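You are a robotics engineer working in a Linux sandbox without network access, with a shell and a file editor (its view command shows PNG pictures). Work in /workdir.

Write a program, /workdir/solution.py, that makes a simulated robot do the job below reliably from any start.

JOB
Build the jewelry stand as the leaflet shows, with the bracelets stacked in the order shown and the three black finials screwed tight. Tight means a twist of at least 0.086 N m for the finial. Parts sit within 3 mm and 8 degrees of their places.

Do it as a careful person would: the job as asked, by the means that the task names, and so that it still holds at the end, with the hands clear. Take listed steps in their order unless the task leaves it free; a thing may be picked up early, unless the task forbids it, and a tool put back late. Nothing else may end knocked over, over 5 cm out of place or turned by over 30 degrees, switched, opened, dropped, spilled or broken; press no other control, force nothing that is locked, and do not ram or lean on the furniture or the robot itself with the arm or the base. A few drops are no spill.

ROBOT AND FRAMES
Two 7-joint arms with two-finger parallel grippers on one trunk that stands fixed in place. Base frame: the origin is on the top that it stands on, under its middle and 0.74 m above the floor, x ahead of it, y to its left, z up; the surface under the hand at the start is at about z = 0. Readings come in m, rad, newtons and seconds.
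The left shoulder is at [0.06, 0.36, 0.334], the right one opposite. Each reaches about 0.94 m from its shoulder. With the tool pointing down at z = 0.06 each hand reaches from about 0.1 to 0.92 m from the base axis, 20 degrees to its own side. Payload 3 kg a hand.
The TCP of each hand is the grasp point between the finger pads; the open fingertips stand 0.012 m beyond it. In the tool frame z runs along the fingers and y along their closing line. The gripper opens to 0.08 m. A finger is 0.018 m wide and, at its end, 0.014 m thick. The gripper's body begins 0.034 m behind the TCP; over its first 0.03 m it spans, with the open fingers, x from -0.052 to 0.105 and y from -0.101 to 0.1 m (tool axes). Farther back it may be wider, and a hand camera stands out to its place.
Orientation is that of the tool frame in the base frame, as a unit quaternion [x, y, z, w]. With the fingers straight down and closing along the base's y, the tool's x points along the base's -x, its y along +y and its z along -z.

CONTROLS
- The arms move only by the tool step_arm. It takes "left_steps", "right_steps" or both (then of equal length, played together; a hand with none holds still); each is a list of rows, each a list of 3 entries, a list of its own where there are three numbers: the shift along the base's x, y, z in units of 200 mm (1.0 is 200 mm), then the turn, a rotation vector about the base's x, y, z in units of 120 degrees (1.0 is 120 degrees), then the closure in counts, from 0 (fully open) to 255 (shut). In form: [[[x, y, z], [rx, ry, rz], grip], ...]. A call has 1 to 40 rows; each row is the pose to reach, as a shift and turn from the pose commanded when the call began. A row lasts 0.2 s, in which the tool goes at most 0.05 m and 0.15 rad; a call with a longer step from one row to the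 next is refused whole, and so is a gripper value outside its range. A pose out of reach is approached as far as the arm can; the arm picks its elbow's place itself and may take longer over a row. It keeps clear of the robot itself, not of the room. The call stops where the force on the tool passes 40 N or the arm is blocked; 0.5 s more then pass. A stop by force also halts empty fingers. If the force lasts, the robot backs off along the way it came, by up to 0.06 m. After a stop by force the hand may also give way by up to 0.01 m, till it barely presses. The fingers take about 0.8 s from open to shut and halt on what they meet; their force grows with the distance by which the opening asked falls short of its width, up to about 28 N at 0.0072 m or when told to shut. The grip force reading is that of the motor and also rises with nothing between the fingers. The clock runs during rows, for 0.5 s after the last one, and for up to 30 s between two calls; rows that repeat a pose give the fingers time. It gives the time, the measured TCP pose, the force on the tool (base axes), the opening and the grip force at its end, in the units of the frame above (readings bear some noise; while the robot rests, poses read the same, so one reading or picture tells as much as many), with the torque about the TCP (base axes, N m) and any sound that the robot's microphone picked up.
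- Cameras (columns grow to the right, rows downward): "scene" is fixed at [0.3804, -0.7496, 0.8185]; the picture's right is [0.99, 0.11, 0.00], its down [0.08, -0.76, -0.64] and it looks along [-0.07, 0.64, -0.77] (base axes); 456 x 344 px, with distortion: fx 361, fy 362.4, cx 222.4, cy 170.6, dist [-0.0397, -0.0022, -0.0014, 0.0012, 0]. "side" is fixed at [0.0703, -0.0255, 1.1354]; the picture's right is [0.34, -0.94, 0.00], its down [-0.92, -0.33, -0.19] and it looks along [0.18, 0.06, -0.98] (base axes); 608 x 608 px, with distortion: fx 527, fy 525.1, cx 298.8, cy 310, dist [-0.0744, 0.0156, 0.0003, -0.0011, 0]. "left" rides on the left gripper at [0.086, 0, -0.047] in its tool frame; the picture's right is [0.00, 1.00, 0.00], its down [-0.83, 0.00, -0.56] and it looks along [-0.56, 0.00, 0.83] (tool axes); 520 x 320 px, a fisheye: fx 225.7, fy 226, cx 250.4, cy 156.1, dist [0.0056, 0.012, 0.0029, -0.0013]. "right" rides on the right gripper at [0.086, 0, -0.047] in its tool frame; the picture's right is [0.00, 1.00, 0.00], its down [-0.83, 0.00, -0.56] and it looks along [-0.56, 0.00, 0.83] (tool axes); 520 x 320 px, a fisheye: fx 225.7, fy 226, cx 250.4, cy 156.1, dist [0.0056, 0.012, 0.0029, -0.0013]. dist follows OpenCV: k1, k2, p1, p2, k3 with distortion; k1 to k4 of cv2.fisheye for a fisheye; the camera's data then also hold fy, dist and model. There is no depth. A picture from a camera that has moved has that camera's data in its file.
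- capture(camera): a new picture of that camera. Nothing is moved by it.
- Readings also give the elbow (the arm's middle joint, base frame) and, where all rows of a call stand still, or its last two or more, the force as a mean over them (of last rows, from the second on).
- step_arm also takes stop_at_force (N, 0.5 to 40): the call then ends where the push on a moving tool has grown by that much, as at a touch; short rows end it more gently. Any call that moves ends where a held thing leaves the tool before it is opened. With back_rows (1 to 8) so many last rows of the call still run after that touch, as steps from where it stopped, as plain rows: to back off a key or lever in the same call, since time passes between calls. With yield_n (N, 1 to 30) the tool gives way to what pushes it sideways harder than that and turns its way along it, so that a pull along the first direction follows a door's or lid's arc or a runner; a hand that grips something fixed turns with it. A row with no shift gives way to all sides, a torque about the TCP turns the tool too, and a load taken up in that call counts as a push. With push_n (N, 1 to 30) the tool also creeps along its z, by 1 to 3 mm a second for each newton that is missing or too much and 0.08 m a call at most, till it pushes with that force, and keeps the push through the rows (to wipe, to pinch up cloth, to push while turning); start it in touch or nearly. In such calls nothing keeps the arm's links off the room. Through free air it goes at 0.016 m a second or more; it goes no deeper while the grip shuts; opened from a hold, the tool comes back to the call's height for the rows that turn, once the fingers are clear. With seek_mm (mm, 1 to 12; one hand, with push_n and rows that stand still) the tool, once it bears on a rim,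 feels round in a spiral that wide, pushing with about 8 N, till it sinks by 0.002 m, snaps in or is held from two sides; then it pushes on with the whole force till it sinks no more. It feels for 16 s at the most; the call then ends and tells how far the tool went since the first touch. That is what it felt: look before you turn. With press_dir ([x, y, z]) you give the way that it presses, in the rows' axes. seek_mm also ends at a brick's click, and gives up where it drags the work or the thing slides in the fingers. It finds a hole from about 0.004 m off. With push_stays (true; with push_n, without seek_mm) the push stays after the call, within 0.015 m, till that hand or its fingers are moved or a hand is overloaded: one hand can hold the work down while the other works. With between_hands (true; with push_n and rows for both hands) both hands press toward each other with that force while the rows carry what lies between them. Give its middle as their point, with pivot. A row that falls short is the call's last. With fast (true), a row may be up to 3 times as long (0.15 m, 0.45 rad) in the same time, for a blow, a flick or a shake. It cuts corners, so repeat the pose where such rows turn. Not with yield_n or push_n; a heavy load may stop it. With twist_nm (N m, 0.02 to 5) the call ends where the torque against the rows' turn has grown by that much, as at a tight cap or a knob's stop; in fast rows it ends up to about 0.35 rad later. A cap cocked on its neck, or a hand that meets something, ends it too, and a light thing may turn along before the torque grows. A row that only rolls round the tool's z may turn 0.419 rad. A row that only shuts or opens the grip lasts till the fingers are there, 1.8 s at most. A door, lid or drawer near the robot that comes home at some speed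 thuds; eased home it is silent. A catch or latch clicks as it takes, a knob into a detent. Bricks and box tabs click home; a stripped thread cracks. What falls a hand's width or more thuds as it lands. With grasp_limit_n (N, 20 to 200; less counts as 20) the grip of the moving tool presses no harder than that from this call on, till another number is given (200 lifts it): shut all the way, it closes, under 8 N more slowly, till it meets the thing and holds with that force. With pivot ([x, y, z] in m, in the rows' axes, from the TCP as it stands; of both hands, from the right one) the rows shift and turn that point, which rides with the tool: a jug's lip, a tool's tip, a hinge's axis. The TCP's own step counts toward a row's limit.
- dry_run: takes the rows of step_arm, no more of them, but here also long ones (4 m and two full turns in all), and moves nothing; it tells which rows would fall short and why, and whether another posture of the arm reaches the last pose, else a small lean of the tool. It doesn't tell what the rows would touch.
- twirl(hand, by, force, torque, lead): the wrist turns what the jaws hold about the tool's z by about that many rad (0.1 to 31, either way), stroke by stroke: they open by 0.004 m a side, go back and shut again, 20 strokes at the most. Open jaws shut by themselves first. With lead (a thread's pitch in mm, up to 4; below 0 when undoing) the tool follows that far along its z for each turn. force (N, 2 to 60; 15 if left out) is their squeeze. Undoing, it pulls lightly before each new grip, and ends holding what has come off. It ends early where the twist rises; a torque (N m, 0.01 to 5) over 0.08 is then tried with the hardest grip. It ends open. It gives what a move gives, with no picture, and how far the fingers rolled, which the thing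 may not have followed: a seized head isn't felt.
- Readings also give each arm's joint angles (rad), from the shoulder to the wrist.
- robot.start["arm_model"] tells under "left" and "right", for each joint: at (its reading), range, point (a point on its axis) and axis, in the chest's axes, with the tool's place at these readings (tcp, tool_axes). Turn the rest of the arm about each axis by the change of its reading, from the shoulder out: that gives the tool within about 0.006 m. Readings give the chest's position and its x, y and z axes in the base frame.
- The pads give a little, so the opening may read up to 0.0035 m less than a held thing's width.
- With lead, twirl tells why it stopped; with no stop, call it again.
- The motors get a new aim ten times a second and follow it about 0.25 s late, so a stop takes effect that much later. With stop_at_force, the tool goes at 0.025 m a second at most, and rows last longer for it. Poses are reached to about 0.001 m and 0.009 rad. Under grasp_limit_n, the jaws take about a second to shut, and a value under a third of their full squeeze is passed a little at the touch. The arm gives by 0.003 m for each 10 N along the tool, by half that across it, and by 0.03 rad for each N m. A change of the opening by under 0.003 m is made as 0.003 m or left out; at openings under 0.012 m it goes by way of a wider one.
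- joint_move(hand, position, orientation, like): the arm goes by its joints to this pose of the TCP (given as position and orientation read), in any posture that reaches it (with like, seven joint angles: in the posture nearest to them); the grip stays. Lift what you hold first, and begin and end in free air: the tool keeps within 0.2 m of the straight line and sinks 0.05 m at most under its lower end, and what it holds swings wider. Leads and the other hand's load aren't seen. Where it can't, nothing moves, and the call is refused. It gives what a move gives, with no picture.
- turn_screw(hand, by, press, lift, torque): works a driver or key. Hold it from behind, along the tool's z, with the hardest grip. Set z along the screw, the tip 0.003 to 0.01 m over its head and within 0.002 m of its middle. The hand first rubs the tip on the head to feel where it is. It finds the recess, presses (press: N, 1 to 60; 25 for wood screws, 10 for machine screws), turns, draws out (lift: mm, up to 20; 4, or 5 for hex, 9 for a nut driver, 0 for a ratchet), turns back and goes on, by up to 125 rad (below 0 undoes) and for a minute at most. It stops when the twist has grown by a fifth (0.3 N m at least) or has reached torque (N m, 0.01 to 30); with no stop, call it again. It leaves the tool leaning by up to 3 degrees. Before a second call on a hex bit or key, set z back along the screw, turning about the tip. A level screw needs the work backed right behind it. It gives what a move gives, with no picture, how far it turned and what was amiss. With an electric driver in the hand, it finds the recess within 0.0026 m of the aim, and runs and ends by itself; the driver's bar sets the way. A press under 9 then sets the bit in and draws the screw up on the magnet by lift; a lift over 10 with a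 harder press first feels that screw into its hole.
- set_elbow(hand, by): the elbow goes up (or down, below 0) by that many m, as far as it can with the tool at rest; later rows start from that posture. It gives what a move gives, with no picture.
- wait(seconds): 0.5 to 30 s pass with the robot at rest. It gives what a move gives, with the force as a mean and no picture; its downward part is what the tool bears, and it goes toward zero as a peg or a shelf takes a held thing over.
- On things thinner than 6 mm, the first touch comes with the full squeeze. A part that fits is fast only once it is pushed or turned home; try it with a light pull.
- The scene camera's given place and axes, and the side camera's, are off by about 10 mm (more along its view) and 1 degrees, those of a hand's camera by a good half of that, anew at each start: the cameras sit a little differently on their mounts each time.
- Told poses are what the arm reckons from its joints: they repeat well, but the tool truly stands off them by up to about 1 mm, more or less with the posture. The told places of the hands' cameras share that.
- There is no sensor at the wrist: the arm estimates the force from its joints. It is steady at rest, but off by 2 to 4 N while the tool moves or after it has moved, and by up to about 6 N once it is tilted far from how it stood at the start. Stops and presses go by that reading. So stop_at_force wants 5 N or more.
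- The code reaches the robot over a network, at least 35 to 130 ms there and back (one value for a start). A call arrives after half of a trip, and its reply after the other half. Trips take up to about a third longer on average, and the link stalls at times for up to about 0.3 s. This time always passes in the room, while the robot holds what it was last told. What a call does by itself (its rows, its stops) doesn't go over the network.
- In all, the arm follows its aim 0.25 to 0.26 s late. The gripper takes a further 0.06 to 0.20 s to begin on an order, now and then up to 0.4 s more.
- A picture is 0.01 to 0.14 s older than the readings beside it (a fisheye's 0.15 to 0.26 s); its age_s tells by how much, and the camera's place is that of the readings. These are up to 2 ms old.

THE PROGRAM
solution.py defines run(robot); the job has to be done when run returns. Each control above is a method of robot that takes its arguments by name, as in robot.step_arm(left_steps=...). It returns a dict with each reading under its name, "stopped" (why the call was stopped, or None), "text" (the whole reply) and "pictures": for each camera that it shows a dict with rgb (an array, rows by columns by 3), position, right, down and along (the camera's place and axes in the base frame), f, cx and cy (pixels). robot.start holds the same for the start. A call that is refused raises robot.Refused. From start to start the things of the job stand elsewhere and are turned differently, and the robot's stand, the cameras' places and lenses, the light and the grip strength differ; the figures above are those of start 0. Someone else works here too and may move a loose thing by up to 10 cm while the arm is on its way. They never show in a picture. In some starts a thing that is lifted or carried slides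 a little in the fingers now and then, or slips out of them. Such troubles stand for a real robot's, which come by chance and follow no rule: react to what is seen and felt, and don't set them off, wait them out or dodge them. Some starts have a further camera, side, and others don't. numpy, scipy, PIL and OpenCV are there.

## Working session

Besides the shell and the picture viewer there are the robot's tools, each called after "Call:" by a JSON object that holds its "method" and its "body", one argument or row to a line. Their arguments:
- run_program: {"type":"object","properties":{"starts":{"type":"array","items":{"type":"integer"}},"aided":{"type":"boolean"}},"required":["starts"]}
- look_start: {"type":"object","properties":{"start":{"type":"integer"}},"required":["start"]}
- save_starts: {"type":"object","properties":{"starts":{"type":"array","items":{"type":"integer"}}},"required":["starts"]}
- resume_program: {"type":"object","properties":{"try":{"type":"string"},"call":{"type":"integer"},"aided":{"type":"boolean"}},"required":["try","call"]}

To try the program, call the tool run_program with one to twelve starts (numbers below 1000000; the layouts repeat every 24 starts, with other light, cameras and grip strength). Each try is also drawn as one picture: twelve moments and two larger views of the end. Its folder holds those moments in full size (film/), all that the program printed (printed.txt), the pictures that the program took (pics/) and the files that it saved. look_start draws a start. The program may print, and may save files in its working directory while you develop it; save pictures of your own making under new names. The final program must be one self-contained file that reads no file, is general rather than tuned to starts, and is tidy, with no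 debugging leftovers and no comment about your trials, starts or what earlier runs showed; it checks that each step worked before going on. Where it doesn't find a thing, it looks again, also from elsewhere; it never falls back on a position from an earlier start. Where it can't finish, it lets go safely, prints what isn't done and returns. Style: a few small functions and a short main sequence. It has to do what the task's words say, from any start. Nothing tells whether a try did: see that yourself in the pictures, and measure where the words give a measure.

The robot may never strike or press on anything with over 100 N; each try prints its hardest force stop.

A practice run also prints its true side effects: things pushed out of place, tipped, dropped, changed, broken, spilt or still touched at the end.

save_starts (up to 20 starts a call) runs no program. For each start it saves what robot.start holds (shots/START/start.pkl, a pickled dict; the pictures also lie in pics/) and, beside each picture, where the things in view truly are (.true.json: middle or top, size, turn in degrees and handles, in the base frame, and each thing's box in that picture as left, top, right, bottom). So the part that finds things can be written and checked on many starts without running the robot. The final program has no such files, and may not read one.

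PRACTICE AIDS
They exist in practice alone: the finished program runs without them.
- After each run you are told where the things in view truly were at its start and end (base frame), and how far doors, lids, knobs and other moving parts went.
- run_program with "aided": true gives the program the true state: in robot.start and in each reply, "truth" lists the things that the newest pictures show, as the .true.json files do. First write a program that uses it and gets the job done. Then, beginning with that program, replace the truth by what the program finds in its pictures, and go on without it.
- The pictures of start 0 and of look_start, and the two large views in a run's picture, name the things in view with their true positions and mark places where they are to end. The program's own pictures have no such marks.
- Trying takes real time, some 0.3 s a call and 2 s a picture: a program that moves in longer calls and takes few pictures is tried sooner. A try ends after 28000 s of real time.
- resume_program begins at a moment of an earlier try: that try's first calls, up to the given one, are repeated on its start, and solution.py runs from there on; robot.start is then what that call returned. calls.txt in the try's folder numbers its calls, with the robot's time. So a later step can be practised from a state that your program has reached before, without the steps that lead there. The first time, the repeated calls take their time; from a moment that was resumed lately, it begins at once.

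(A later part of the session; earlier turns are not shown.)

```bash
cd /workdir && cat src/82_work.py src/90_main.py
```

```text
# ------------------------------------------------------------------ the moves

TIGHT = 0.086  # N m
CENTRED = 1.8 * MM  # how far off the column's middle a bracelet is left alone
THREAD = 6 * 2 * np.pi  # the turn that takes a finial down its stud
UNITS = np.array([MM] * 3 + [DEG] * 3)  # DEV


def fit_hold(arm, views):
    """Fit how the held part sits in the fingers, in which it may have slid or swung. Tells whether that shows."""
    def fitted(start, swing, handicap):
        body = Body(kind.shape, start @ arm.gripped)
        refine(body, views, [3, 2, 3, *swing], (), (7, 5, 3), axes=np.eye(4))
        fit = refine(body, views, [1.5, 1.5, 1.5, *swing], (), (3, 2, 1.5), axes=np.eye(4))
        return fit - handicap, body.pose if handicap else arm.gripped, body.pose

    kind = arm.load.kind
    if kind.small:
        return True
    index, old = views[0].index, arm.gripped  # DEV
    views = [View(arm, view.picture, np.eye(4), view.opening) for view in views]
    fits = [fitted(shift(-slid * MM * arm.tool[2, :3]), [0.3, 0.7, 0.3], 0.06 * bool(slid))
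            for slid in np.arange(0, kind.grip / 6 + 1, 3)]
    widest = 90 if kind.topple and fits[0][0] < 0.5 else 18
    fits += [fitted(turn(swung * DEG * Y), [3 if kind.width > 50 else 0.3, 3, 0.3], 0.2)
             for swung in range(-widest, widest + 1, 6)]
    fit, arm.gripped, arm.hold = max(fits, key=lambda f: f[0])
    arm.load.pose = arm.tool @ arm.hold
    print("  hold v%d fit %.2f alt %.2f w %.1f" % (index, fits[0][0], max(f[0] for f in fits[1:]), arm.opening / MM), step_between(old, arm.hold) / UNITS, "SLID" * int(fit > fits[0][0]))  # DEV
    return fit > 0.42 - 0.1 * arm.load.moves


def hover_over(bench, arm, part, posture, opening):
    """Go to a posture over a loose thing, and make sure that a part has not been moved meanwhile."""
    arm.grip(opening)
    Room(bench, arm).travel(posture)
    sure = evidence(Body(part.shape, part.pose), [arm.look()], [1, 1] + [0.1] * 4, (2, 2, 1.5), bench.besides(part))
    print("  hover v%d sure %.2f" % (len(LOG) - 1, sure), "pitch %.0f" % (np.arcsin(arm.tool[2, 0]) / DEG))  # DEV
    if sure < 0.04 and part in bench.loose:
        raise Trouble(f"the {part.kind.name} has moved")


def lift(arm, hover):
    """Draw a gripped part back to where the hand hovered. If it catches, raise it a little first."""
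    for _ in range(3):
        if not arm.slide(hover, 6 * MM, stop_at_force=9)["stopped"] or arm.is_at(hover):
            return
        print("  !! lift stopped", place(hover - arm.tool) / MM, arm.force)  # DEV
        arm.slide(shift(min(0.01, (hover - arm.tool)[2, 3]) * Z) @ arm.tool, 3 * MM, stop_at_force=15)
    caught, arm.load = arm.load, None
    raise Trouble(f"the {caught.kind.name} is caught on something")


def take(bench, arm, part, grasp, posture, direct):
    """Pick a loose part up, and see whether it is held so that it can go straight to its seat."""
    hover_over(bench, arm, part, posture, grasp.opening)
    touched = arm.slide(grasp.tool, 4 * MM, stop_at_force=12)["stopped"]
    if norm(place(arm.tool) - place(grasp.tool)) > (3 if touched or direct else 7) * MM:
        raise Trouble(f"the fingers met something on their way down to the {part.kind.name}")
    arm.grip(0)
    print("  gripped", step_between(grasp.tool, arm.tool) / UNITS, arm.force, arm.opening, direct)  # DEV
    if norm(arm.force / [10, 10, 16]) > 1 or not 0.45 * part.kind.width * MM < arm.opening < grasp.opening - 2 * MM:
        raise Trouble(f"the fingers missed the {part.kind.name}")
    hold = grasp.hold if arm.opening < (part.kind.width + 2) * MM else inv(grasp.tool) @ part.pose
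    strayed = step_between(np.eye(4), inv(arm.tool) @ grasp.tool) * [1, 0, 1, 0, 1, 0]  # the pads undo the rest
    arm.load, arm.well_held = part, direct and arm.opening > 0.7 * part.kind.width * MM
    arm.gripped = arm.hold = nudged(np.eye(4), strayed) @ hold
    lift(arm, grasp.hover)
    arm.well_held &= fit_hold(arm, [arm.look()])


def let_go(arm):
    """Open the fingers if they are shut, and go back to where the hand last hovered."""
    arm.load = None
    if arm.closure == 255:
        arm.grip(min(WIDE, arm.opening + 0.011))
    arm.slide(arm.hover, 8 * MM)


def set_down(bench, arm, seat):
    """Put the held part down on a free spot, from where it can be taken better."""
    part, room = arm.load, Room(bench, arm)
    pose, posture = plan_rest(room, part.kind, arm.hold, seat)
    tool = pose @ inv(arm.hold)
    room.travel(posture)
    fit_hold(arm, [arm.look()])
    arm.slide(shift(-MM * Z) @ tool, 2 * MM, stop_at_force=7)
    print("  set down", part.middle / MM, "lean %.0f" % (lean(part.pose) / DEG), (arm.tool - tool)[2, 3] / MM)  # DEV
    if (arm.tool - tool)[2, 3] > (6 + 10 * bench.whim) * MM:
        raise Trouble(f"something lies where the {part.kind.name} was to be put down")
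    let_go(arm)
    part.moves += 1
    if lean(part.pose) < part.kind.steady:
        part.pose = bench.upright(part)
    if part.moves > 2:
        raise Trouble(f"the {part.kind.name} has been put down again and again")


def push(bench, arm, body, shove, posture):
    """Push a loose thing with a fingertip."""
    make_way(bench, arm)
    hover_over(bench, arm, body, posture, shove.opening)
    force = 14 if body in bench.leaflets else 8
    if not arm.slide(shove.tool, 4 * MM, stop_at_force=9)["stopped"]:
        if not arm.slide(shift(shove.push) @ shove.tool, 4 * MM, stop_at_force=force)["stopped"]:
            body.pose = shove.pose
        print("  pushed", body in bench.leaflets, shove.push / MM, place(arm.tool - shove.tool) / MM, arm.force)  # DEV
        if shove.push[2] < MM:
            arm.slide(shove.tool, 8 * MM, stop_at_force=9)
    let_go(arm)


def make_room(bench, part):
    """Where no hand can grip a part, ease the leaflet away from it or else push the part itself."""
    for body, planner in ((bench.leaflets[0], plan_easing), (part, plan_shove)):
        plans = {arm: planner(Room(bench, arm, parked=True), part) for arm in bench.arms}
        arm = min(plans, key=lambda arm: plans[arm][0] + 0.1 * stretch(arm, part.middle))
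        if plans[arm][1]:
            return push(bench, arm, body, *plans[arm][1])
    bench.forget(part)
    raise Trouble(f"the {part.kind.name} cannot be gripped where it lies")


def lower(arm, goal, pace):
    """Bring the held part in line with a pose, and then down to it or till it touches."""
    step = step_between(arm.load.pose, goal)
    if norm(step[3:]) > 0.8 * DEG:
        step = step_between(arm.tool, goal @ inv(arm.hold))
    else:
        step[3:] = 0
    lined_up = int(max(norm(step[:2]) / 0.005, norm(step[3:]) / 0.04)) + 1
    down = min(40 - lined_up, int(abs(step[2]) / pace) + 1)
    steps = [step * [1, 1, 0, 1, 1, 1] * k / lined_up for k in range(1, lined_up)]
    return arm.steps(steps + [step * [1, 1, (k + 1) / down, 1, 1, 1] for k in range(down)], stop_at_force=7)


def seat_offset(bench, seat, views):
    """How well the views show a seat's carrier, and how far off its reckoned place they have the seat."""
    carrier = Body(seat.carrier.shape, seat.carrier.pose)
    doubt = [2, 2, 1, *LEVEL[1:], 0.2] if carrier.shape is BASE else [2, 2, *LEVEL, 1]
    fit = refine(carrier, views, doubt, (), (6, 4, 3, 2, 1.5), bench.besides(seat.carrier))
    offset = place(carrier.pose @ inv(seat.carrier.pose) @ seat.home - seat.home)
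    print("  carrier fit %.2f" % fit, offset / MM, "v%d" % views[0].index)  # DEV
    return fit, (offset - (0.4 * offset).clip(-0.7 * MM, 0.7 * MM)) * (fit > 0.35)


def take_aim(bench, arm, seat):
    """Hover over a seat and view it from both sides of the held part. Gives the pose that the part must reach."""
    room, views = Room(bench, arm), []
    plan = plan_seat(room, seat.kind, arm.hold, seat)[1] or plan_seat(room, seat.kind, arm.hold, seat, MM)[1]
    if plan is None:
        return None
    room.travel(plan[1])
    for side in (1, -1):
        for aside, down in ((20, 10), (20, 0), (10, 0), (0, 0)):
            tool = shift(-down * MM * Z) @ arm.hover @ shift(side * aside * MM * Y)
            if room.gap(arm.linkage.followed(arm.joints, tool, 2)[-1]) > 6 * MM:
                break
        arm.slide(tool, 0.01)
        views.append(arm.look())
    fit_hold(arm, views)
    fit, offset = seat_offset(bench, seat, views)
    if 0 < fit < 0.4 - 0.15 * bench.whim or norm(offset) > 7 * MM:
        raise Trouble(f"the seat of the {seat.kind.name} is not where it was")
    return shift(offset) @ plan[0]


def peck(arm, seat, goal):
    """Lower the held part to a pose or till it touches. Gives the height (mm) that is left."""
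    kind = seat.kind
    lower(arm, shift((kind.snug - kind.thread + 6) * MM * Z) @ goal, 3 * MM)
    lower(arm, shift(-4 * MM * (not seat.short) * Z) @ goal, 1.2 * MM)
    print("  peck left %.1f" % ((arm.load.pose - goal)[2, 3] / MM), arm.force, step_between(goal, arm.load.pose) / UNITS)  # DEV
    return (arm.load.pose - goal)[2, 3] / MM


def put_in(bench, arm, seat):
    """Bring the held part into its seat, feeling round for it if need be. Tells whether that could be done."""
    def back_off(height):
        arm.slide(shift(height * MM * Z) @ arm.tool, 3 * MM)

    kind = seat.kind
    for ring in (1.2, 2.2):
        goal = take_aim(bench, arm, seat)
        if goal is None:
            return False
        lower(arm, shift((kind.entry + 10 - seat.short) * MM * Z) @ goal, 3 * MM)
        entered = kind.snug / 2 + 1.5
        if kind.thread:  # a finial that has caught must not be lifted again, so first feel where the stud ends
            entered = peck(arm, seat, shift(6 * MM * arm.tool[:3, 1]) @ goal) - 2
            back_off(6)
        for aside in [0 * X] + [turn(angle * Z)[:3, 0] for angle in np.arange(0, 6, 1.5 / ring)]:
            left = peck(arm, seat, shift(ring * MM * aside) @ goal)
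            if left < entered:
                arm.hover = shift((arm.hover - arm.tool)[2, 3] * Z) @ arm.tool
                return True
            back_off(6 + max(0, kind.snug - kind.thread - left))
            if left > kind.entry + 8:
                break
        arm.slide(arm.hover, 5 * MM)
    return False


def run_down(arm, start, stroke, wide):
    """Run a finial down its stud in strokes: back with the fingers open, and forth with them shut."""
    angles = np.r_[np.linspace(0, stroke, int(stroke / (0.14 if abs(start[2, 0]) > 0.1 else 0.38)) + 2), stroke]
    to_and_fro, openings = [spin(angle) for angle in np.r_[angles, stroke - angles]], np.repeat([wide, 0], len(angles))
    left, astray = int(THREAD / stroke), True
    while left:
        arm.grip(wide)
        if astray:
            arm.slide(start)
        count = min(left, 40 // len(to_and_fro))
        left, astray = left - count, arm.steps(to_and_fro * count, list(openings) * count)["stopped"]
        if arm.opening < wide / 2 and not astray:
            raise Trouble("the finial is not on its stud")


def bears_twist(arm, middle, wide):
    """Turn a finial on a little. Tells whether it stopped the hand with well over the twist that makes it tight."""
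    arm.grip(wide)
    for angle in (0.35, 0.25):
        arm.slide(nudged(middle, spin(angle)))
    arm.grip(0)
    stopped = arm.steps([spin(-0.05 * (k + 1)) for k in range(11)], twist_nm=3 * TIGHT)["stopped"]
    print("%.2f%s" % (0.25 - turn_between(middle, arm.tool)[2], "*" * ("torque" in str(stopped))), end=" ")  # DEV
    return "torque" in str(stopped)


def screw_tight(bench, arm, finial):
    """Screw a finial down, with the fingers keeping off the next bar. Tells whether it bore the twist twice running."""
    arm.load, finial.fallen, wide = None, True, (finial.kind.width + 7) * MM
    middle = downward(heading(arm.tool) + np.pi, np.arcsin(arm.tool[2, 0]) * (abs(arm.tool[2, 0]) > 0.1))
    middle[:3, 3] = place(finial.pose) + (finial.kind.grip * MM - DEEPER) * Z
    stroke = widest_stroke(Room(bench, arm, finial), arm.joints, shift(DEEPER * Z) @ middle) or min(STROKES)
    run_down(arm, nudged(middle, spin(-stroke / 2)), stroke, wide)
    tight = any(bears_twist(arm, middle, wide) and bears_twist(arm, middle, wide) for _ in range(40))
    print("screw", stroke, "%.2f" % np.arcsin(middle[2, 0]))  # DEV
    arm.grip(wide)
    arm.slide(middle)
    return tight


def misfit(bench, part, views):
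    """How far to the side of its place the views show a part, or None if they do not show it there."""
    def fitted(aside, widths):
        seen = Body(part.shape, shift(offset + aside) @ home)
        sure = evidence(seen, views, [3, 3, 0.7 + kind.thread, 1, 1, 5], widths, bench.besides(part))
        return sure, place(seen.pose - home) - offset

    kind, home = part.kind, part.seat.home
    fit, offset = seat_offset(bench, part.seat, views)
    fits = [fitted(kind.play * MM * turn(angle * Z)[:3, 0], (3, 2, 1.5)) for angle in range(6) if kind.play]
    sure, off = max([fitted(0, (6, 4, 3, 2, 1.5)), *fits], key=lambda f: f[0])
    print("  seated v%d sure %.2f" % (views[0].index, sure), off / MM, tr(lambda t: norm(t["centre"] - part.middle) < 0.009))  # DEV
    return off * [1, 1, 0] if fit > 0.35 and sure > kind.proof and norm(off) < 7 * MM else None


def check_seat(bench, arm, part):
    """See a part in its place, from where the hand is or else from where nothing hides it."""
    if misfit(bench, part, [arm.look()]) is None and misfit(bench, part, look_closely(bench, arm, part)) is None:
        raise Trouble(f"the {part.kind.name} does not sit in its place")


def reach_for(bench, part, options, opening):
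    """Bring a hand down to the best of these (cost, tool) poses at a fitted part. Gives its arm."""
    def price(option):
        room, tool = option
        cost, posture = approach(room, tool, shift(0.045 * Z) @ tool, opening)
        return cost, (room.arm, tool, posture)

    rooms = [Room(bench, arm, part, parked=True) for arm in bench.arms]
    plan = cheapest([(cost + stretch(room.arm, part.middle) + bench.whim * CHANCE.random(), (room, tool))
                     for room, (cost, tool) in product(rooms, options)], price)[1]
    if plan is None:
        raise Trouble(f"the fitted {part.kind.name} is out of reach")
    arm, tool, posture = plan
    make_way(bench, arm)
    arm.grip(opening)
    Room(bench, arm).travel(posture)
    if arm.slide(tool, 3 * MM, stop_at_force=9)["stopped"]:
        let_go(arm)
        raise Trouble(f"the fingers met something on their way down to the fitted {part.kind.name}")
    return arm


def centre(bench, bracelet):
    """A bracelet has much play on the column; the fingertips push it to the middle."""
    def beside(angle, pitch):
        return (shift(place(home) + 0.011 * Z) @ turn(angle * Z) @ shift((bracelet.kind.width / 2 + 7) * MM * X)
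                @ downward(np.pi * (pitch < 0), pitch) @ shift(-0.009 * np.sign(pitch), 0, -0.012))

    home = bracelet.seat.home
    arm = min(bench.arms, key=lambda arm: stretch(arm, place(home)) + bench.whim * CHANCE.random())
    for _ in range(3):
        make_way(bench, arm)
        off = misfit(bench, bracelet, look_closely(bench, arm, bracelet))
        if off is None:
            break
        if norm(off) < CENTRED:
            return
        options = [(4 * abs(aside) + abs(pitch), beside(np.arctan2(off[1], off[0]) + aside, pitch))
                   for aside, pitch in product(np.arange(-5, 6) * 0.2, PITCHES[1:6])]
        arm = reach_for(bench, bracelet, options, 0.014)
        start = arm.tool
        arm.slide(shift(7.5 * MM * unit(place(home - start) * [1, 1, 0])) @ start, 1.5 * MM, stop_at_force=7)
        arm.slide(start, 4 * MM)
        let_go(arm)
    raise Trouble(f"the {bracelet.kind.name} does not show in the middle of the column")


def square_up(bench, bar):
    """Screwing drags a bar round within its play; a pinch on one of its arms turns it back in line."""
    arm = reach_for(bench, bar, [(4 * abs(pitch), bar.pose @ shift(off, 0, 0.012) @ downward(yaw, pitch))
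                                 for off, yaw, pitch in product((0.035, -0.035), (0, np.pi), PITCHES)], 0.034)
    arm.grip(0)
    in_line = 7 * MM < arm.opening < 10.5 * MM
    print("  pinch", arm.opening, arm.force)  # DEV
    let_go(arm)
    if not in_line:
        raise Trouble("a bar does not come in line with the base")


def pick_out(bench, seat):
    """The arm and the part to go for next. What has fallen on the base comes first."""
    parts = [part for part in bench.loose if part.kind is seat.kind]
    if not parts:
        raise Trouble(f"no {seat.kind.name} is in sight")
    for some, cramped in product((list(filter(bench.on_base, parts)), parts), (False, True)):
        choice = choose(bench, some, seat, cramped)
        if choice:
            return choice[:2]
    return min(bench.arms, key=lambda arm: stretch(arm, parts[0].middle) + bench.whim * CHANCE.random()), parts[0]


def fetch(bench, seat):
    """Pick up a part for a seat and give the arm that holds it, or else bring one into a better position."""
    arm, part = pick_out(bench, seat)
    print(seat.kind.name, arm.name, part.middle / MM)  # DEV
    make_way(bench, arm)
    inspect(bench, arm, part)
    room = Room(bench, arm, part)
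    plan = part.rolled and plan_tip(room, part)
    if plan:
        return push(bench, arm, part, *plan)
    plan = plan_take(room, part, seat, False)[1] or plan_take(room, part, seat, True)[1]
    if plan:
        take(bench, arm, part, *plan)
    elif not choose(bench, [part], seat, True):
        make_room(bench, part)
    return arm if arm.load else None


def advance(bench, seat):
    """Bring a part to a seat, or into a better position for that. Tells whether the seat is filled."""
    kind = seat.kind
    arm = next((arm for arm in bench.arms if arm.load), None) or fetch(bench, seat)
    if arm is None:
        return False
    part = arm.load
    make_way(bench, arm)
    try:
        if not (arm.well_held and put_in(bench, arm, seat)):
            set_down(bench, arm, seat)
            return False
    except Trouble:
        if arm.load or norm((part.middle - place(seat.home))[:2]) > 5 * MM:
            raise
        part.pose = seat.pose  # it slipped right over its seat and may have dropped in
    tight = kind.thread and screw_tight(bench, arm, part)
    let_go(arm)
    part.pose, part.seat = seat.home, seat
    if not tight:
        check_seat(bench, arm, part)
    bench.loose.remove(part)
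    bench.fitted.append(part)
    if kind.thread and not tight:
        print(f"Not done: the finial on the {seat.carrier.kind.name} did not come tight.")
    if kind.play:
        attempt(bench, centre, part)
    return True


def draw_back(bench):
    for arm in bench.arms:
        if arm.load:
            arm.slide(arm.hover, 4 * MM)
        else:
            let_go(arm)


def recover(bench):
    """Get the hands clear, and find the base and the loose parts anew."""
    draw_back(bench)
    views = look_around(bench)
    follow_base(bench, views)
    follow_leaflet(bench, views)
    take_stock(bench, views)


def fill(bench, seats):
    """Fill the seats of one step; one that gives trouble waits till the others have had their turn."""
    bench.whim, troubled = 0, False
    for _ in range(12 + 3 * len(seats)):
        try:
            if troubled:
                recover(bench)
            troubled = False
            if advance(bench, seats[0]):
                seats.pop(0)
        except Trouble as trouble:
            print(f"Trying again: {trouble}.")
            bench.whim, troubled = bench.whim + 0.7, True
            if not (isinstance(trouble, Slip) or any(arm.load for arm in bench.arms)):
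                seats.append(seats.pop(0))
        if not seats:
            return
    raise Trouble(f"the {seats[0].kind.name} could not be fitted")


# ------------------------------------------------------------------ the job

def build(bench):
    get_bearings(bench)
    for seats in instructions(bench):
        fill(bench, seats)
    for part in bench.fitted:
        if part.kind.play:
            attempt(bench, centre, part)
        elif part.shape is BAR:
            attempt(bench, square_up, part)


def stand_clear(bench):
    """Put down what is still held, and take both hands out of the way."""
    draw_back(bench)
    for arm in bench.arms:
        if arm.load:
            set_down(bench, arm, None)
    for arm in bench.arms:
        make_way(bench, arm)


def run(robot):
    bench = Bench(robot)
    try:
        build(bench)
    except Trouble as trouble:
        left = [name for name, kind in KINDS.items() if sum(part.kind is kind for part in bench.fitted) < kind.count]
        print(f"Not done: {trouble}. Still to be fitted: {', '.join(left) or 'nothing'}.")
    if bench.base:
        attempt(bench, stand_clear)
```

```bash
cd /workdir && cat src/60_bench.py; cat t23.py; cat br.py; cat e3.py; cat dev.py
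```

```text
# ------------------------------------------------------------------ finding things

LEVEL = [0.003, 0.003, 0.003]  # doubt in height, roll and pitch of what lies flat


class Bench:
    """The two arms and all that is known to stand round them."""

    def __init__(self, robot):
        self.arms = [Arm(robot, "left"), Arm(robot, "right")]
        self.mat = self.base = self.leaflet_spot = None
        self.leaflets, self.loose, self.fitted = [], [], []
        self.letdowns = []  # spots where a part seemed to lie but could not be had
        self.whim = 0  # chance in the choice of views and grasps, so that a second try differs from the first

    def other(self, arm):
        return self.arms[arm is self.arms[0]]

    def parking(self, arm):
        """The posture in which an arm waits: high over its end of the mat, its shoulder clear of the posts."""
        aside = np.clip(arm.linkage.mirror * self.mat.middle[1] - 0.11, -0.3, 0) / 0.35
        sockets = carried(self.base.pose, np.array([(*at, 0) for at in SOCKETS.values()]) * MM)
        aside += (0.25 - aside) * ramp(norm((sockets - arm.linkage.shoulder)[:, :2]).min(), 0.28, 0.23)
        return np.array([aside, -0.8, 0, 2.3, 0, 1.5, 0])

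    def fixtures(self):
        return [Body(FEET, np.eye(4)), Body(RACKS, self.mat.pose), Body(WALLS, self.mat.pose)] + self.leaflets

    def bodies(self):
        return self.fixtures() + [self.base] + self.loose + self.fitted

    def besides(self, *bodies):
        return [body for body in self.bodies() if body not in bodies]

    def forget(self, *parts):
        self.loose = [part for part in self.loose if part not in parts]
        self.letdowns += [part.middle for part in parts]

    def upright(self, part):
        """The pose in which a part would stand flat where it is."""
        pose = shift(*part.middle[:2], 0) @ turn(heading(part.pose) * Z)
        return shift(self.ground(carried(pose, part.shape.skin)).max() * Z) @ pose

    def on_base(self, part):
        return (abs(carried(inv(self.base.pose), part.skin)) < SLAB.skin.max(0))[:, :2].all(1).any()

    def level_under(self, body, margin):
        return np.ptp(self.ground(body.skin + margin * unit((body.skin - body.middle) * [1, 1, 0]))) == 0

    def ground(self, points):
        """The height of the table, or of the mat, rack or slab, under each point."""
        height = 0
        for pose, shape in ((self.mat.pose, MAT), (self.mat.pose, RACKS), (self.base.pose, SLAB)):
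            spots = carried(inv(pose), points)[..., :2]
            for low, high in (solid.bounds for solid in shape.solids):
                height = np.maximum(height, (high[2] + pose[2, 3]) * ((spots > low[:2]) & (spots < high[:2])).all(-1))
        return height


def persist(bench, step, *arguments):
    """Take a step, and where it gives trouble take it again a little differently."""
    for bench.whim in (0, 0.7, 1.4):
        try:
            return step(bench, *arguments)
        except Trouble as trouble:
            print(f"Trying again: {trouble}.")
    return step(bench, *arguments)


def attempt(bench, step, *arguments):
    """Persist with a step on which no other depends, and say so if it does not work out."""
    try:
        persist(bench, step, *arguments)
    except Trouble as trouble:
        print(f"Not done: {trouble}.")


def make_way(bench, arm):
    other = bench.other(arm)
    if abs(other.joints - bench.parking(other)).max() > 0.15:
        Room(bench, other).travel(bench.parking(other))


def look_at(bench, arm, point, distance, yaw, pitch, baseline=0.0, body=None):
    """Take a view of a point from about that side, or two views a baseline apart."""
    room, others = Room(bench, arm), bench.besides(body)

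    def ends(tool):
        return [tool @ shift(0, side * baseline, 0) for side in (-0.5, 0.5)]

    def price(tool):
        if min(room.hand_gap(end, WIDE) for end in (tool, *ends(tool))) < 0.018:
            return RULED_OUT
        hidden = sum(other.hides(place(end @ arm.mount), body.skin[::9]).mean()
                     for other, end in product(others, ends(tool))) if body else 0
        strain, posture = room.posture_for(*ends(tool))
        return (strain + 5 * hidden, posture) if posture is not None and room.gap(posture) > 0.01 else RULED_OUT

    options = []
    for turned, tipped, farther in product(np.arange(-6, 6) * 0.52, np.arange(-3, 4) * 0.2, (0, 0.05, 0.11, 0.19)):
        tool = downward(yaw + turned, pitch + tipped)
        options.append((abs(turned) + 2 * abs(tipped) + 25 * farther + bench.whim * CHANCE.random(),
                        shift(point - carried(tool @ arm.mount, (distance + farther) * Z)) @ tool))
    room.travel(cheapest(options, price)[1])
    if arm.closure and not arm.load:
        arm.grip(WIDE)
    views = [arm.look()]
    if baseline:
        arm.slide(arm.tool @ shift(0, baseline, 0), 0.04)
        arm.hover = arm.tool
        views.append(arm.look())
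    return views


def find_mat(bench, views):
    score, pose = footprint_matches(floor_map(views, "mat", 0.006, []), MAT, np.eye(4), np.arange(-5, 6) * 0.07, 1)[0]
    if score < 0.25:
        raise Trouble("the mat is not in view")
    bench.mat = Body(MAT, pose)
    refine(bench.mat, views, [30, 30, *LEVEL, 5], (12, 8, 5, 3), ())


def find_base(bench, views):
    floor = floor_map(views, "marble", 0.024, bench.fixtures())
    score, pose = footprint_matches(floor, SLAB, np.eye(4), np.arange(36) * 5 * DEG, 1)[0]
    if score < 0.3:
        raise Trouble("the base is not in view")
    slab = Body(SLAB, shift(0, 0, MAT_TOP * MM) @ pose)
    refine(slab, views, [30, 30, *LEVEL, 5], (10, 6, 4), ())
    return fit_base(views, slab.pose)


def fit_base(views, pose):
    """The base that fits a slab at this pose, whichever way round it stands."""
    ways = [Body(BASE, pose @ turn(angle * Z)) for angle in (0, np.pi)]
    return max(ways, key=lambda base: refine(base, views, [5, 5, 1, 1, 1, 2]))


def follow_base(bench, views):
    """Find out whether the base has been moved, and with it all that it carries."""
    def fit(base):
        return refine(base, views, [3, 3, *LEVEL, 1], (), (4, 3, 2, 1.5))

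    old, found = bench.base.pose, find_base(bench, views).pose
    stayed, moved = Body(BASE, old), Body(BASE, nudged(old, step_between(old, found) * [1, 1, 0, 0, 0, 1]))
    seen = moved if fit(moved) > fit(stayed) + 0.1 else stayed
    print("  base gain", seen is moved, step_between(old, seen.pose) / UNITS)  # DEV
    if norm(seen.skin - bench.base.skin).max() > 3.5 * MM:
        for body in [bench.base, *bench.fitted]:
            body.pose = seen.pose @ inv(old) @ body.pose


def find_leaflet(bench, views):
    def sheet(along):
        return Body(LEAFLET, bench.mat.pose @ shift(0.165, along, 0))

    strip = np.linspace([0.01, 0, 0.02], [0.08, 0, 0.14], 12)
    spots = np.arange(-0.55, 0.55, 0.01)
    white = [coloured(carried(sheet(along).pose, strip), "marble", views) - 0.3 for along in spots]
    leaflet = sheet(spots[np.convolve(white, np.ones(43), "same").argmax()])
    fit = refine(leaflet, views, [20, 30, 2, 0.01, 1, 5], (16, 10, 6, 4), ())
    print("leaflet %.2f" % fit, step_between(bench.mat.pose, leaflet.pose) / ([MM] * 3 + [DEG] * 3))  # DEV
    if fit < 0.1:
        raise Trouble("the leaflet is not in view")
    return leaflet


def follow_leaflet(bench, views):
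    """Find out whether the leaflet, which is light, has been shifted."""
    leaflet = bench.leaflets[0]
    seen = Body(LEAFLET, leaflet.pose)
    fit = refine(seen, views, [10, 5, *LEVEL, 3], (24, 14, 8, 5, 3), (), bench.besides(leaflet))
    print("  leaflet fit %.2f" % fit, (step_between(leaflet.pose, seen.pose) / UNITS)[[0, 1, 5]], (seen.middle - bench.leaflet_spot)[:2] / MM)  # DEV
    if fit > 0.4:
        leaflet.pose = seen.pose


def find_standing_posts(bench, views):
    """Tell which post stands in which slot of the holder, by where the brass ends."""
    def fit(post):
        under, over = (coloured(carried(post.pose, 2 * post.shape.middle + np.outer(heights, MM * Z)), "brass", views)
                       for heights in (range(-45, -10, 3), range(8, 30, 3)))
        return under - over

    posts = [[Part(KINDS[f"{size} post"], bench.mat.pose @ shift(np.r_[slot, MAT_TOP] * MM)) for slot in HOLDER_SLOTS]
             for size in POST_LENGTHS]
    fits = np.array([[fit(post) for post in row] for row in posts])
    return [posts[i][j] for i, j in zip(*linear_sum_assignment(-fits)) if fits[i, j] > 0.3]


def hunt(bench, part, views):
    """The pose near its present one in which a tall part, standing, leaning or lying, best covers its colour."""
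    def rated(tries):
        tilts = tries[:, 3].clip(0, part.kind.topple * DEG)
        poses = np.tile(np.eye(4), (len(tries), 1, 1))
        poses[:, :3, :3], poses[:, :2, 3] = spins(Z, tries[:, 2]) @ spins(Y, tilts), tries[:, :2]
        skin, inside, outside = (probes * (1 + by * MM / probes.max(0)) @ poses[:, :3, :3].transpose(0, 2, 1)
                                 + place(poses)[:, None] for by in (0, -2, 7))
        poses[:, 2, 3] = (bench.ground(skin) - skin[..., 2]).max(1)
        inside, outside = (agreement(points + poses[:, 2:3, 3:] * Z, part.shape.colour, views, bench.besides(part))
                           for points in (inside, outside))
        scores = (inside ** 2).mean(1) - 0.7 * (outside ** 2).mean(1) - 0.03 * (tilts == tries[:, 3])
        return tries[np.argsort(-scores)], poses[scores.argmax()]

    probes = CHANCE.choice(part.shape.skin, 60) - part.shape.middle
    spots = CHANCE.normal(CHANCE.choice(part.skin, 20000), 0.02 + 0.3 * part.shape.radius)
    spots = spots[spots[:, 2] > bench.ground(spots)]
    spots = spots[np.argsort(-agreement(spots[None], part.shape.colour, views, bench.besides(part))[0])[:150]]
    tries, pose = rated(np.c_[CHANCE.choice(spots[:, :2], 1200), CHANCE.uniform([0, -0.4], [2 * np.pi, 3], (1200, 2))])
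    for count in (40, 20, 10, 5, 3):
        spread = np.multiply([0.008, 0.008, 0.4, 0.3], np.sqrt(count / 40))
        tries, pose = rated(np.r_[tries[:count], CHANCE.normal(CHANCE.choice(tries[:count], 300), spread)])
    return pose @ shift(-part.shape.middle)


def sightings(bench, views, kind, tilt):
    """(score, part) for the places where a part of this kind may rest on the table at this tilt."""
    others, rest = bench.bodies(), turn(tilt * DEG * Y)
    height = np.interp(np.ptp(carried(rest, kind.shape.skin)[:, 2]), [0, 0.034, 0.08, 0.13], [0.003, 0.02, 0.02, 0.07])
    floor = floor_map(views, kind.shape.colour, height + 0.02 * (bench.ground(FLOOR_POINTS) > 0.02), others)
    floor *= (abs(FLOOR - bench.mat.middle[:2] + [0.04, 0]) < [0.33, 0.6]).all(-1) & (FLOOR[..., 0] > 0.07)
    yaws = np.arange(48 if tilt else 24 if kind.turns == 2 else 1) * 7.5 * DEG
    for score, pose in footprint_matches(floor, kind.shape, rest, yaws, kind.count + 2):
        part = Part(kind, shift(0, 0, bench.ground(carried(pose, kind.shape.middle))) @ pose)
        score *= refine(part, views, [5, 5, 4, 3, 3, 5], (5, 3, 2), (), others)
        doubts = (sum(norm(spot - part.middle) < 0.02 for spot in bench.letdowns)
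                  + sum(norm(other.skin - part.middle).min() < 0.014 for other in bench.loose + bench.fitted))
        if score > 0.05:
            yield score * 0.4 ** doubts * refine(part, views, [3] * 6, (), (2, 1.5, 1), others), part


def find_loose(bench, views, kind):
    """The parts of a kind that stand or lie on the table, the surest first."""
    found, seen = [], [pair for tilt in {0, kind.topple} for pair in sightings(bench, views, kind, tilt)]
    print("  seen", kind.name, *("%.2f %s %.0f;" % (s, (p.middle / MM).round(), lean(p.pose) / DEG) for s, p in seen))  # DEV
    for _, part in sorted(seen, key=lambda pair: -pair[0]):
        if all(norm(part.middle - other.middle) > 0.9 * kind.width * MM for other in found):
            found.append(part)
    return found


def first_look(bench):
    """Find the mat and the base from high up. Till the posts and the leaflet are found, give them ample room."""
    aside = 0.05 * bench.whim * CHANCE.choice((-1, 1))
    for arm in bench.arms:
        arm.slide(shift(-0.02, 0, 0.38 - arm.tool[2, 3]) @ arm.tool, 0.04)
        arm.slide(shift(0.37, arm.tool[1, 3] + aside, 0.36 + 0.04 * bench.whim) @ downward(0, 34 * DEG), 0.04)
    views = [arm.look() for arm in bench.arms]
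    find_mat(bench, views)
    bench.base = find_base(bench, views)
    bench.loose = [Part(KINDS["tall post"], bench.mat.pose @ shift(np.r_[slot, 20] * MM)) for slot in HOLDER_SLOTS]
    bench.leaflets = [Body(LEAFLET, bench.mat.pose @ shift(0.15, along, 0)) for along in (-0.2, 0.2)]


def calibrate(bench, arm):
    """Find how the camera truly sits on the hand, from views of the base from several sides."""
    make_way(bench, arm)
    sides = (0.3, 0, 34), (0.24, -50, 5), (0.22, 45, 20), (0.26, 110, 0), (0.26, 190, 25)
    views = [look_at(bench, arm, bench.base.middle, distance, arm.linkage.mirror * yaw * DEG, pitch * DEG)[0]
             for distance, yaw, pitch in sides]
    slab, mount = Body(SLAB, bench.base.pose), arm.mount
    refine(slab, views, [20, 20, 2, 2, 2, 5], (16, 10, 6, 4), (), mount=True)
    bench.base = fit_base(views, slab.pose)
    fit = refine(bench.base, views, [20, 20, 5, 3, 3, 5], (), (4, 3, 2, 2, 1.5), mount=True)
    print("calibrated", arm.name, fit, place(arm.mount) * 1000, bench.base.middle * 1000, lean(bench.base.pose) / DEG)  # DEV
    if fit < 0.4:
        arm.mount = mount
        bench.base = find_base(bench, views[-1:])
        raise Trouble(f"the {arm.name} camera's views of the base do not agree")
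    return views


def look_around(bench):
    """Views of the whole table, and of the holder from its side."""
    views = []
    for arm in bench.arms[::-1]:
        make_way(bench, arm)
        for along in (0.1, 0.4):
            views += look_at(bench, arm, bench.mat.middle - [0.06, arm.linkage.mirror * along, 0], 0.33, 0, 30 * DEG)
    for yaw in (-0.3, 0.3):
        views += look_at(bench, arm, carried(bench.mat.pose, np.r_[HOLDER_SLOTS[1], 110] * MM), 0.3, yaw, 0)
    return views


def take_stock(bench, views):
    """Forget the loose parts that are gone from their spots, and find all that are missing."""
    def missing(kind):
        return kind.count - sum(part.kind is kind for part in bench.fitted + bench.loose)

    def stays(part):
        if part.fallen:
            part.pose, part.fallen = bench.upright(part), False
            return evidence(part, views, [3, 3, *LEVEL, 3], (3, 2, 1.5), bench.besides(part)) > 0.15
        held = any(arm.load is part for arm in bench.arms)
        return held or coloured(part.skin, part.shape.colour, views, bench.besides(part)) > 0.25

    print("  stock", *("%s %.2f" % (p.kind.name[:4], coloured(p.skin, p.shape.colour, views, bench.besides(p))) for p in bench.loose))  # DEV
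    bench.loose = list(filter(stays, bench.loose))
    bench.loose += [post for post in find_standing_posts(bench, views) if missing(post.kind)]
    for kind in filter(missing, KINDS.values()):
        bench.loose += find_loose(bench, views, kind)[:missing(kind)]


def survey(bench, views):
    views = views + look_around(bench)
    refine(bench.mat, views, [10, 10, *LEVEL, 2], (6, 4, 3), (), bench.bodies())
    leaflet = find_leaflet(bench, views)
    bench.leaflets, bench.leaflet_spot, bench.loose = [leaflet], leaflet.middle, []
    take_stock(bench, views)


def get_bearings(bench):
    persist(bench, first_look)
    views = [view for arm in bench.arms for view in persist(bench, calibrate, arm)]
    refine(bench.mat, views, [10, 10, *LEVEL, 2], (8, 6, 4), (), bench.bodies())
    persist(bench, survey, views)


def rests(part):
    """The poses in which a part may have come to rest about where it seems to be."""
    now = shift(-place(part.pose)) @ part.pose
    if part.kind.turns == 4:
        turns = [now @ turn(k * np.pi / 8 * Z) for k in range(4)] if lean(now) < 0.3 else [now, now @ turn(np.pi * Y)]
    else:
        angles = (30, 90, 170) if part.kind.small else [part.kind.topple or 25]
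        axes = (X, -X) if part.shape is BAR else spins(Z, np.arange(8) * np.pi / 4)[..., 0]
        tilts = [0 * X] + [angle * DEG * axis for angle, axis in product(angles, axes)]
        turns = [turn(heading(now) * Z) @ turn(tilt) for tilt in tilts]
    return [shift(part.middle) @ rest @ shift(-part.shape.middle) for rest in turns]


def knobs_shown(pose, views):
    """How clearly the views show the knobs at the ends of a bar. They alone tell its top from its underside."""
    shown = []
    for view in views:
        points, _, gaps, clarity, _ = edge_matches(Body(BAR, pose), view, 2, False, ())
        shown += list((clarity * np.exp(-0.6 * gaps ** 2))[carried(inv(pose), points)[:, 2] > 0.013])
    return np.mean(shown or [0])


def settle(bench, part, views):
    """Fit a part closely, trying each way in which it may rest. Gives the share of its edges found."""
    fits, others, guesses = [], bench.besides(part), rests(part)
    if lean(part.pose) < 0.3 and bench.ground(place(part.pose)) > part.pose[2, 3] + 0.01 and part.kind.turns == 4:
        return refine(part, views, [3, 3, 1, 0.5, 0.5, 3], (), (4, 3, 2, 1.5), others)  # a post in the holder
    if part.kind.topple:
        hunted = Part(part.kind, hunt(bench, part, views))
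        guesses += rests(hunted) if part.kind.turns == 4 else [hunted.pose]
    for body in (Body(part.shape, guess) for guess in guesses):
        refine(body, views, [10, 10, 6, 2, 2, 6], (12, 7), (), others)
        fit = refine(body, views, [5, 5, 5, 12, 12, 8], (4, 3), (2, 2, 1.5), others)
        afloat = np.percentile(body.skin[:, 2] - bench.ground(body.skin), 2)
        unlikely = 30 * max(0, -afloat - 2 * MM) + 0.1 * ramp(afloat, 3 * MM, 8 * MM) + 0.02 * lean(body.pose)
        fits.append((fit - unlikely, body.pose))
    fit, part.pose = max(fits, key=lambda f: f[0])
    over = part.pose @ shift(0.01 * Z) @ turn(np.pi * X)
    if part.shape is BAR and knobs_shown(part.pose, views) < 0.3 + 0.4 * knobs_shown(over, views):
        print("  turned over %.2f %.2f" % (knobs_shown(part.pose, views), knobs_shown(over, views)))  # DEV
        part.pose = over
    flat = Body(part.shape, bench.upright(part))
    print("  settle v%d fit %.2f lean %.1f off flat %.1f" % (views[0].index, fit, lean(part.pose) / DEG, norm(flat.skin - part.skin).max() / MM), part.middle / MM)  # DEV
    if norm(flat.skin - part.skin).max() < (8 if bench.level_under(flat, 2 * MM) else 2.5) * MM:
        height = flat.pose[2, 3]
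        refine(flat, views, [3, 3, 1, *LEVEL[1:], 3], (), (3, 2, 1.5), others)
        part.pose = shift((height - flat.pose[2, 3]) * Z) @ flat.pose
    return fit


def look_closely(bench, arm, part):
    """Views of a part from one side and, where it is hard to make out or has given trouble, from another."""
    away = part.middle - arm.linkage.shoulder
    yaw, distance = np.arctan2(away[1], away[0]), 0.12 + 0.7 * part.shape.radius + part.shape.middle[2]
    views = look_at(bench, arm, part.middle, distance, yaw, 0, 0.1, part)
    if part.kind.small or bench.whim or part in bench.fitted:
        yaw = heading(arm.tool) + np.pi - 1.3 * np.sign(yaw)
        views += look_at(bench, arm, part.middle, distance, yaw, 0.2, 0.1, part)
    return views


def inspect(bench, arm, part):
    views = look_closely(bench, arm, part)
    if bench.whim and norm(bench.leaflets[0].skin - part.middle).min() < 0.06:
        follow_leaflet(bench, views)
    fit = settle(bench, part, views)
    if fit < 0.35 or any(norm(other.middle - part.middle) < 0.012 for other in bench.fitted if other.kind is part.kind):
        bench.forget(part)
        raise Trouble(f"the {part.kind.name} is not where it was")


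# bracelet misfit: joint vs per-view registration
from off import *
import re,io,contextlib
import off; off.tr=lambda f:''
def aligned(bench, views, doubt):
    out=[]; fits=[]
    for view in views:
        base = Body(BASE, bench.base.pose)
        fits.append(refine(base, [view], doubt, (), (6, 4, 3, 2, 1.5), bench.besides(bench.base)))
        out.append(View(view.arm, view.picture, bench.base.pose @ inv(base.pose) @ view.tool, view.opening)); out[-1].index=view.index; out[-1].maps=view.maps
    return out,fits
for run in sys.argv[1:]:
    V=load(run); txt=open(f'runs/{run}/printed.txt').read(); idx=[int(i) for i in re.findall(r'seated v(\d+) ',txt)]; print('==',run)
    for i in idx:
        if i+4>len(V) or any(0<j-i<4 for j in idx) or V[i].opening<.07 or norm(place(V[i].tool-V[i+1].tool))<.08 or V[i].arm is not V[i+3].arm or V[i+1].opening<.07: continue
        b=benchof(V[i]); W=V[i:i+4]; B=[p for p in b.fitted if p.kind.play]
        if not B: continue
        p=min(B,key=lambda p:sum(norm(np.cross(p.middle-(place(w.eye)+place(u.eye))/2,w.eye[:3,2])) for w,u in (W[:2],W[2:])))
        if norm(np.cross(p.middle-(place(W[0].eye)+place(W[1].eye))/2,W[0].eye[:3,2]))>.01: continue
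        lv=BRACELET_ORDER.index(p.kind.name.split()[0]); p.seat=Seat(p.kind,b.base,(*COLUMN_PEG,MARBLE_TOP+16*lv)); o='%d %s %s'%(i,W[0].arm.name[0],p.kind.name[0])
        for ws in (W,aligned(b,W,[2,2,2,.7,.7,.7])[0]):
            s=io.StringIO()
            with contextlib.redirect_stdout(s): misfit(b,p,ws)
            o+='  | %s %s %s'%(*re.findall(r'(?:fit|sure) (\S+)',s.getvalue()),re.findall(r'\[.*?\]',s.getvalue())[1])
        print(o,flush=True)
    m=re.findall(r'truly, at the end.*',txt)
import re,sys,glob
for f in sorted(glob.glob(f'runs/{sys.argv[1]}_*/printed.txt'),key=lambda f:int(re.search(r'start(\d+)',f)[1])):
    L=open(f).read().split('\n'); out=[]; cur=None; end=max([i for i,l in enumerate(L) if 'screw' in l] or [1e9]); cf=''
    for i,l in enumerate(L):
        m=re.match(r'(red|yellow|teal) bracelet (\w)',l)
        if m:
            if cur!=m[1]: out.append('\n   '+m[1][0].upper()+m[2])
            cur=m[1]
        elif re.match(r'tall post',l): cur=None
        if i==end: cur='end'; out.append('\n   END')
        m=re.match(r'  carrier fit (\S+)',l)
        if m: cf=m[1][2:]
        m=re.match(r'  seated v\d+ sure (\S+) \[\s*(\S+)\s+(\S+)',l)
        if m and cur: out.append('%s/%s(%.1f,%.1f)'%(cf,m[1][2:],float(m[2]),float(m[3])))
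        if cur and 'out of reach' in l: out.append('OOR')
    print(re.search(r'start(\d+)',f)[1],re.findall(r'calibrated (\w)\w+ (0\.\d\d)',' '.join(L)),*out)
_fill=fill
def fill(bench,seats): TAG[0]=seats[0].kind.name; _fill(bench,seats)
run=wrap(run)
# ---- dev wrapper: saves views, logs calls
import pickle,time,traceback
np.set_printoptions(precision=2,suppress=True,linewidth=170)
LOG=[]; TAG=['']; TRUTH=[None]
def _look(self):
    self.call("wait", seconds=0.5); r=self.robot.capture(camera=self.name); p=r["pictures"][self.name]
    TRUTH[0]=r.get('truth')
    q=dict(p); q['rgb']=cv2.imencode('.png',np.uint8(p['rgb']))[1]
    LOG.append(dict(arm=self.name,picture=q,tool=self.tool,opening=self.opening,mount=self.mount,tag=TAG[0],truth=r.get('truth'),hold=self.hold,mounts=[a.mount for a in B[0].arms],model=MODEL[0],load=[(B[0].loose.index(a.load),a.hold,a.gripped,0,a.hover) if a.load in B[0].loose else None for a in B[0].arms],joints=[a.joints for a in B[0].arms],bodies=[(getattr(getattr(b,'kind',0),'name','base' if b.shape is BASE else 'mat' if b.shape is MAT else 'leaflet'),b.pose,b in B[0].fitted) for b in [B[0].mat,B[0].base]+B[0].leaflets+B[0].loose+B[0].fitted if b]))
    v=View(self,p,self.tool,self.opening); v.index=len(LOG)-1
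    return v
Arm.look=_look; B=[]
_init=Bench.__init__
MODEL=[0]
def _i(self,robot): MODEL[0]={k:robot.start[k] for k in('arm_model','chest position')}; _init(self,robot); B.append(self)
Bench.__init__=_i
_call=Arm.call
def _c(self,control,**k):
    r=_call(self,control,**k); t=said(r)
    if any(w in t for w in('thud','crack','sound','heard','out of reach','left the','passed its limit','blocked','slip')): print('  ##',self.name,control,'t%.0f v%d'%(r['time_s'],len(LOG)),t)
    return r
Arm.call=_c
def wrap(main):
    def run(robot):
        t=time.time()
        try: main(robot)
        except Exception: print(traceback.format_exc())
        pickle.dump(LOG,open('views.pkl','wb')); print('real %.0f s cpu %.0f s views %d'%(time.time()-t,time.process_time(),len(LOG))); print(' '*3000)
    return run
def restore(robot):
    """rebuild the bench from STATE (see rs.py)"""
    import base64
    e=pickle.loads(base64.b64decode(STATE)); st=dict(robot.wait(seconds=0.5)); st.update(e['model'])
    st['pictures']={h:dict(right=X,down=Y,along=Z,position=X) for h in('left','right')}
    class R: pass
    r=R(); r.start=st; b=Bench(r)
    for a,m in zip(b.arms,e['mounts']): a.robot=robot; a.mount=m; a.closure=int(255*(1-min(1,a.opening/WIDE)))
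    for n,pose,f in e['bodies']:
        if n=='mat': b.mat=Body(MAT,pose)
        elif n=='leaflet': b.leaflets.append(Body(LEAFLET,pose))
        elif n=='base': b.base=Body(BASE,pose)
        else: (b.fitted if f else b.loose).append(Part(KINDS[n],pose))
    b.leaflet_spot=b.leaflets[0].middle
    for a,l in zip(b.arms,e['load']):
        if l: a.load=b.loose[l[0]]; a.hold,a.gripped,a.pinch,a.hover=l[1:]; a.closure=255
    return b
def said(r): return ' | '.join(l for l in r['text'].split('\n') if not l.startswith(('left_','right_','time_s','chest')))[:400]
def tr(f=lambda t:True):
    T=TRUTH[0] or []; T=T if isinstance(T,list) else T['things']
    return ' '.join('%s(%d,%d,%d y%d t%d)'%(t['name'].split()[-1],*np.round(np.array(t['centre'])*1000),t['yaw'],t['tilt']) for t in T if f(t))
```

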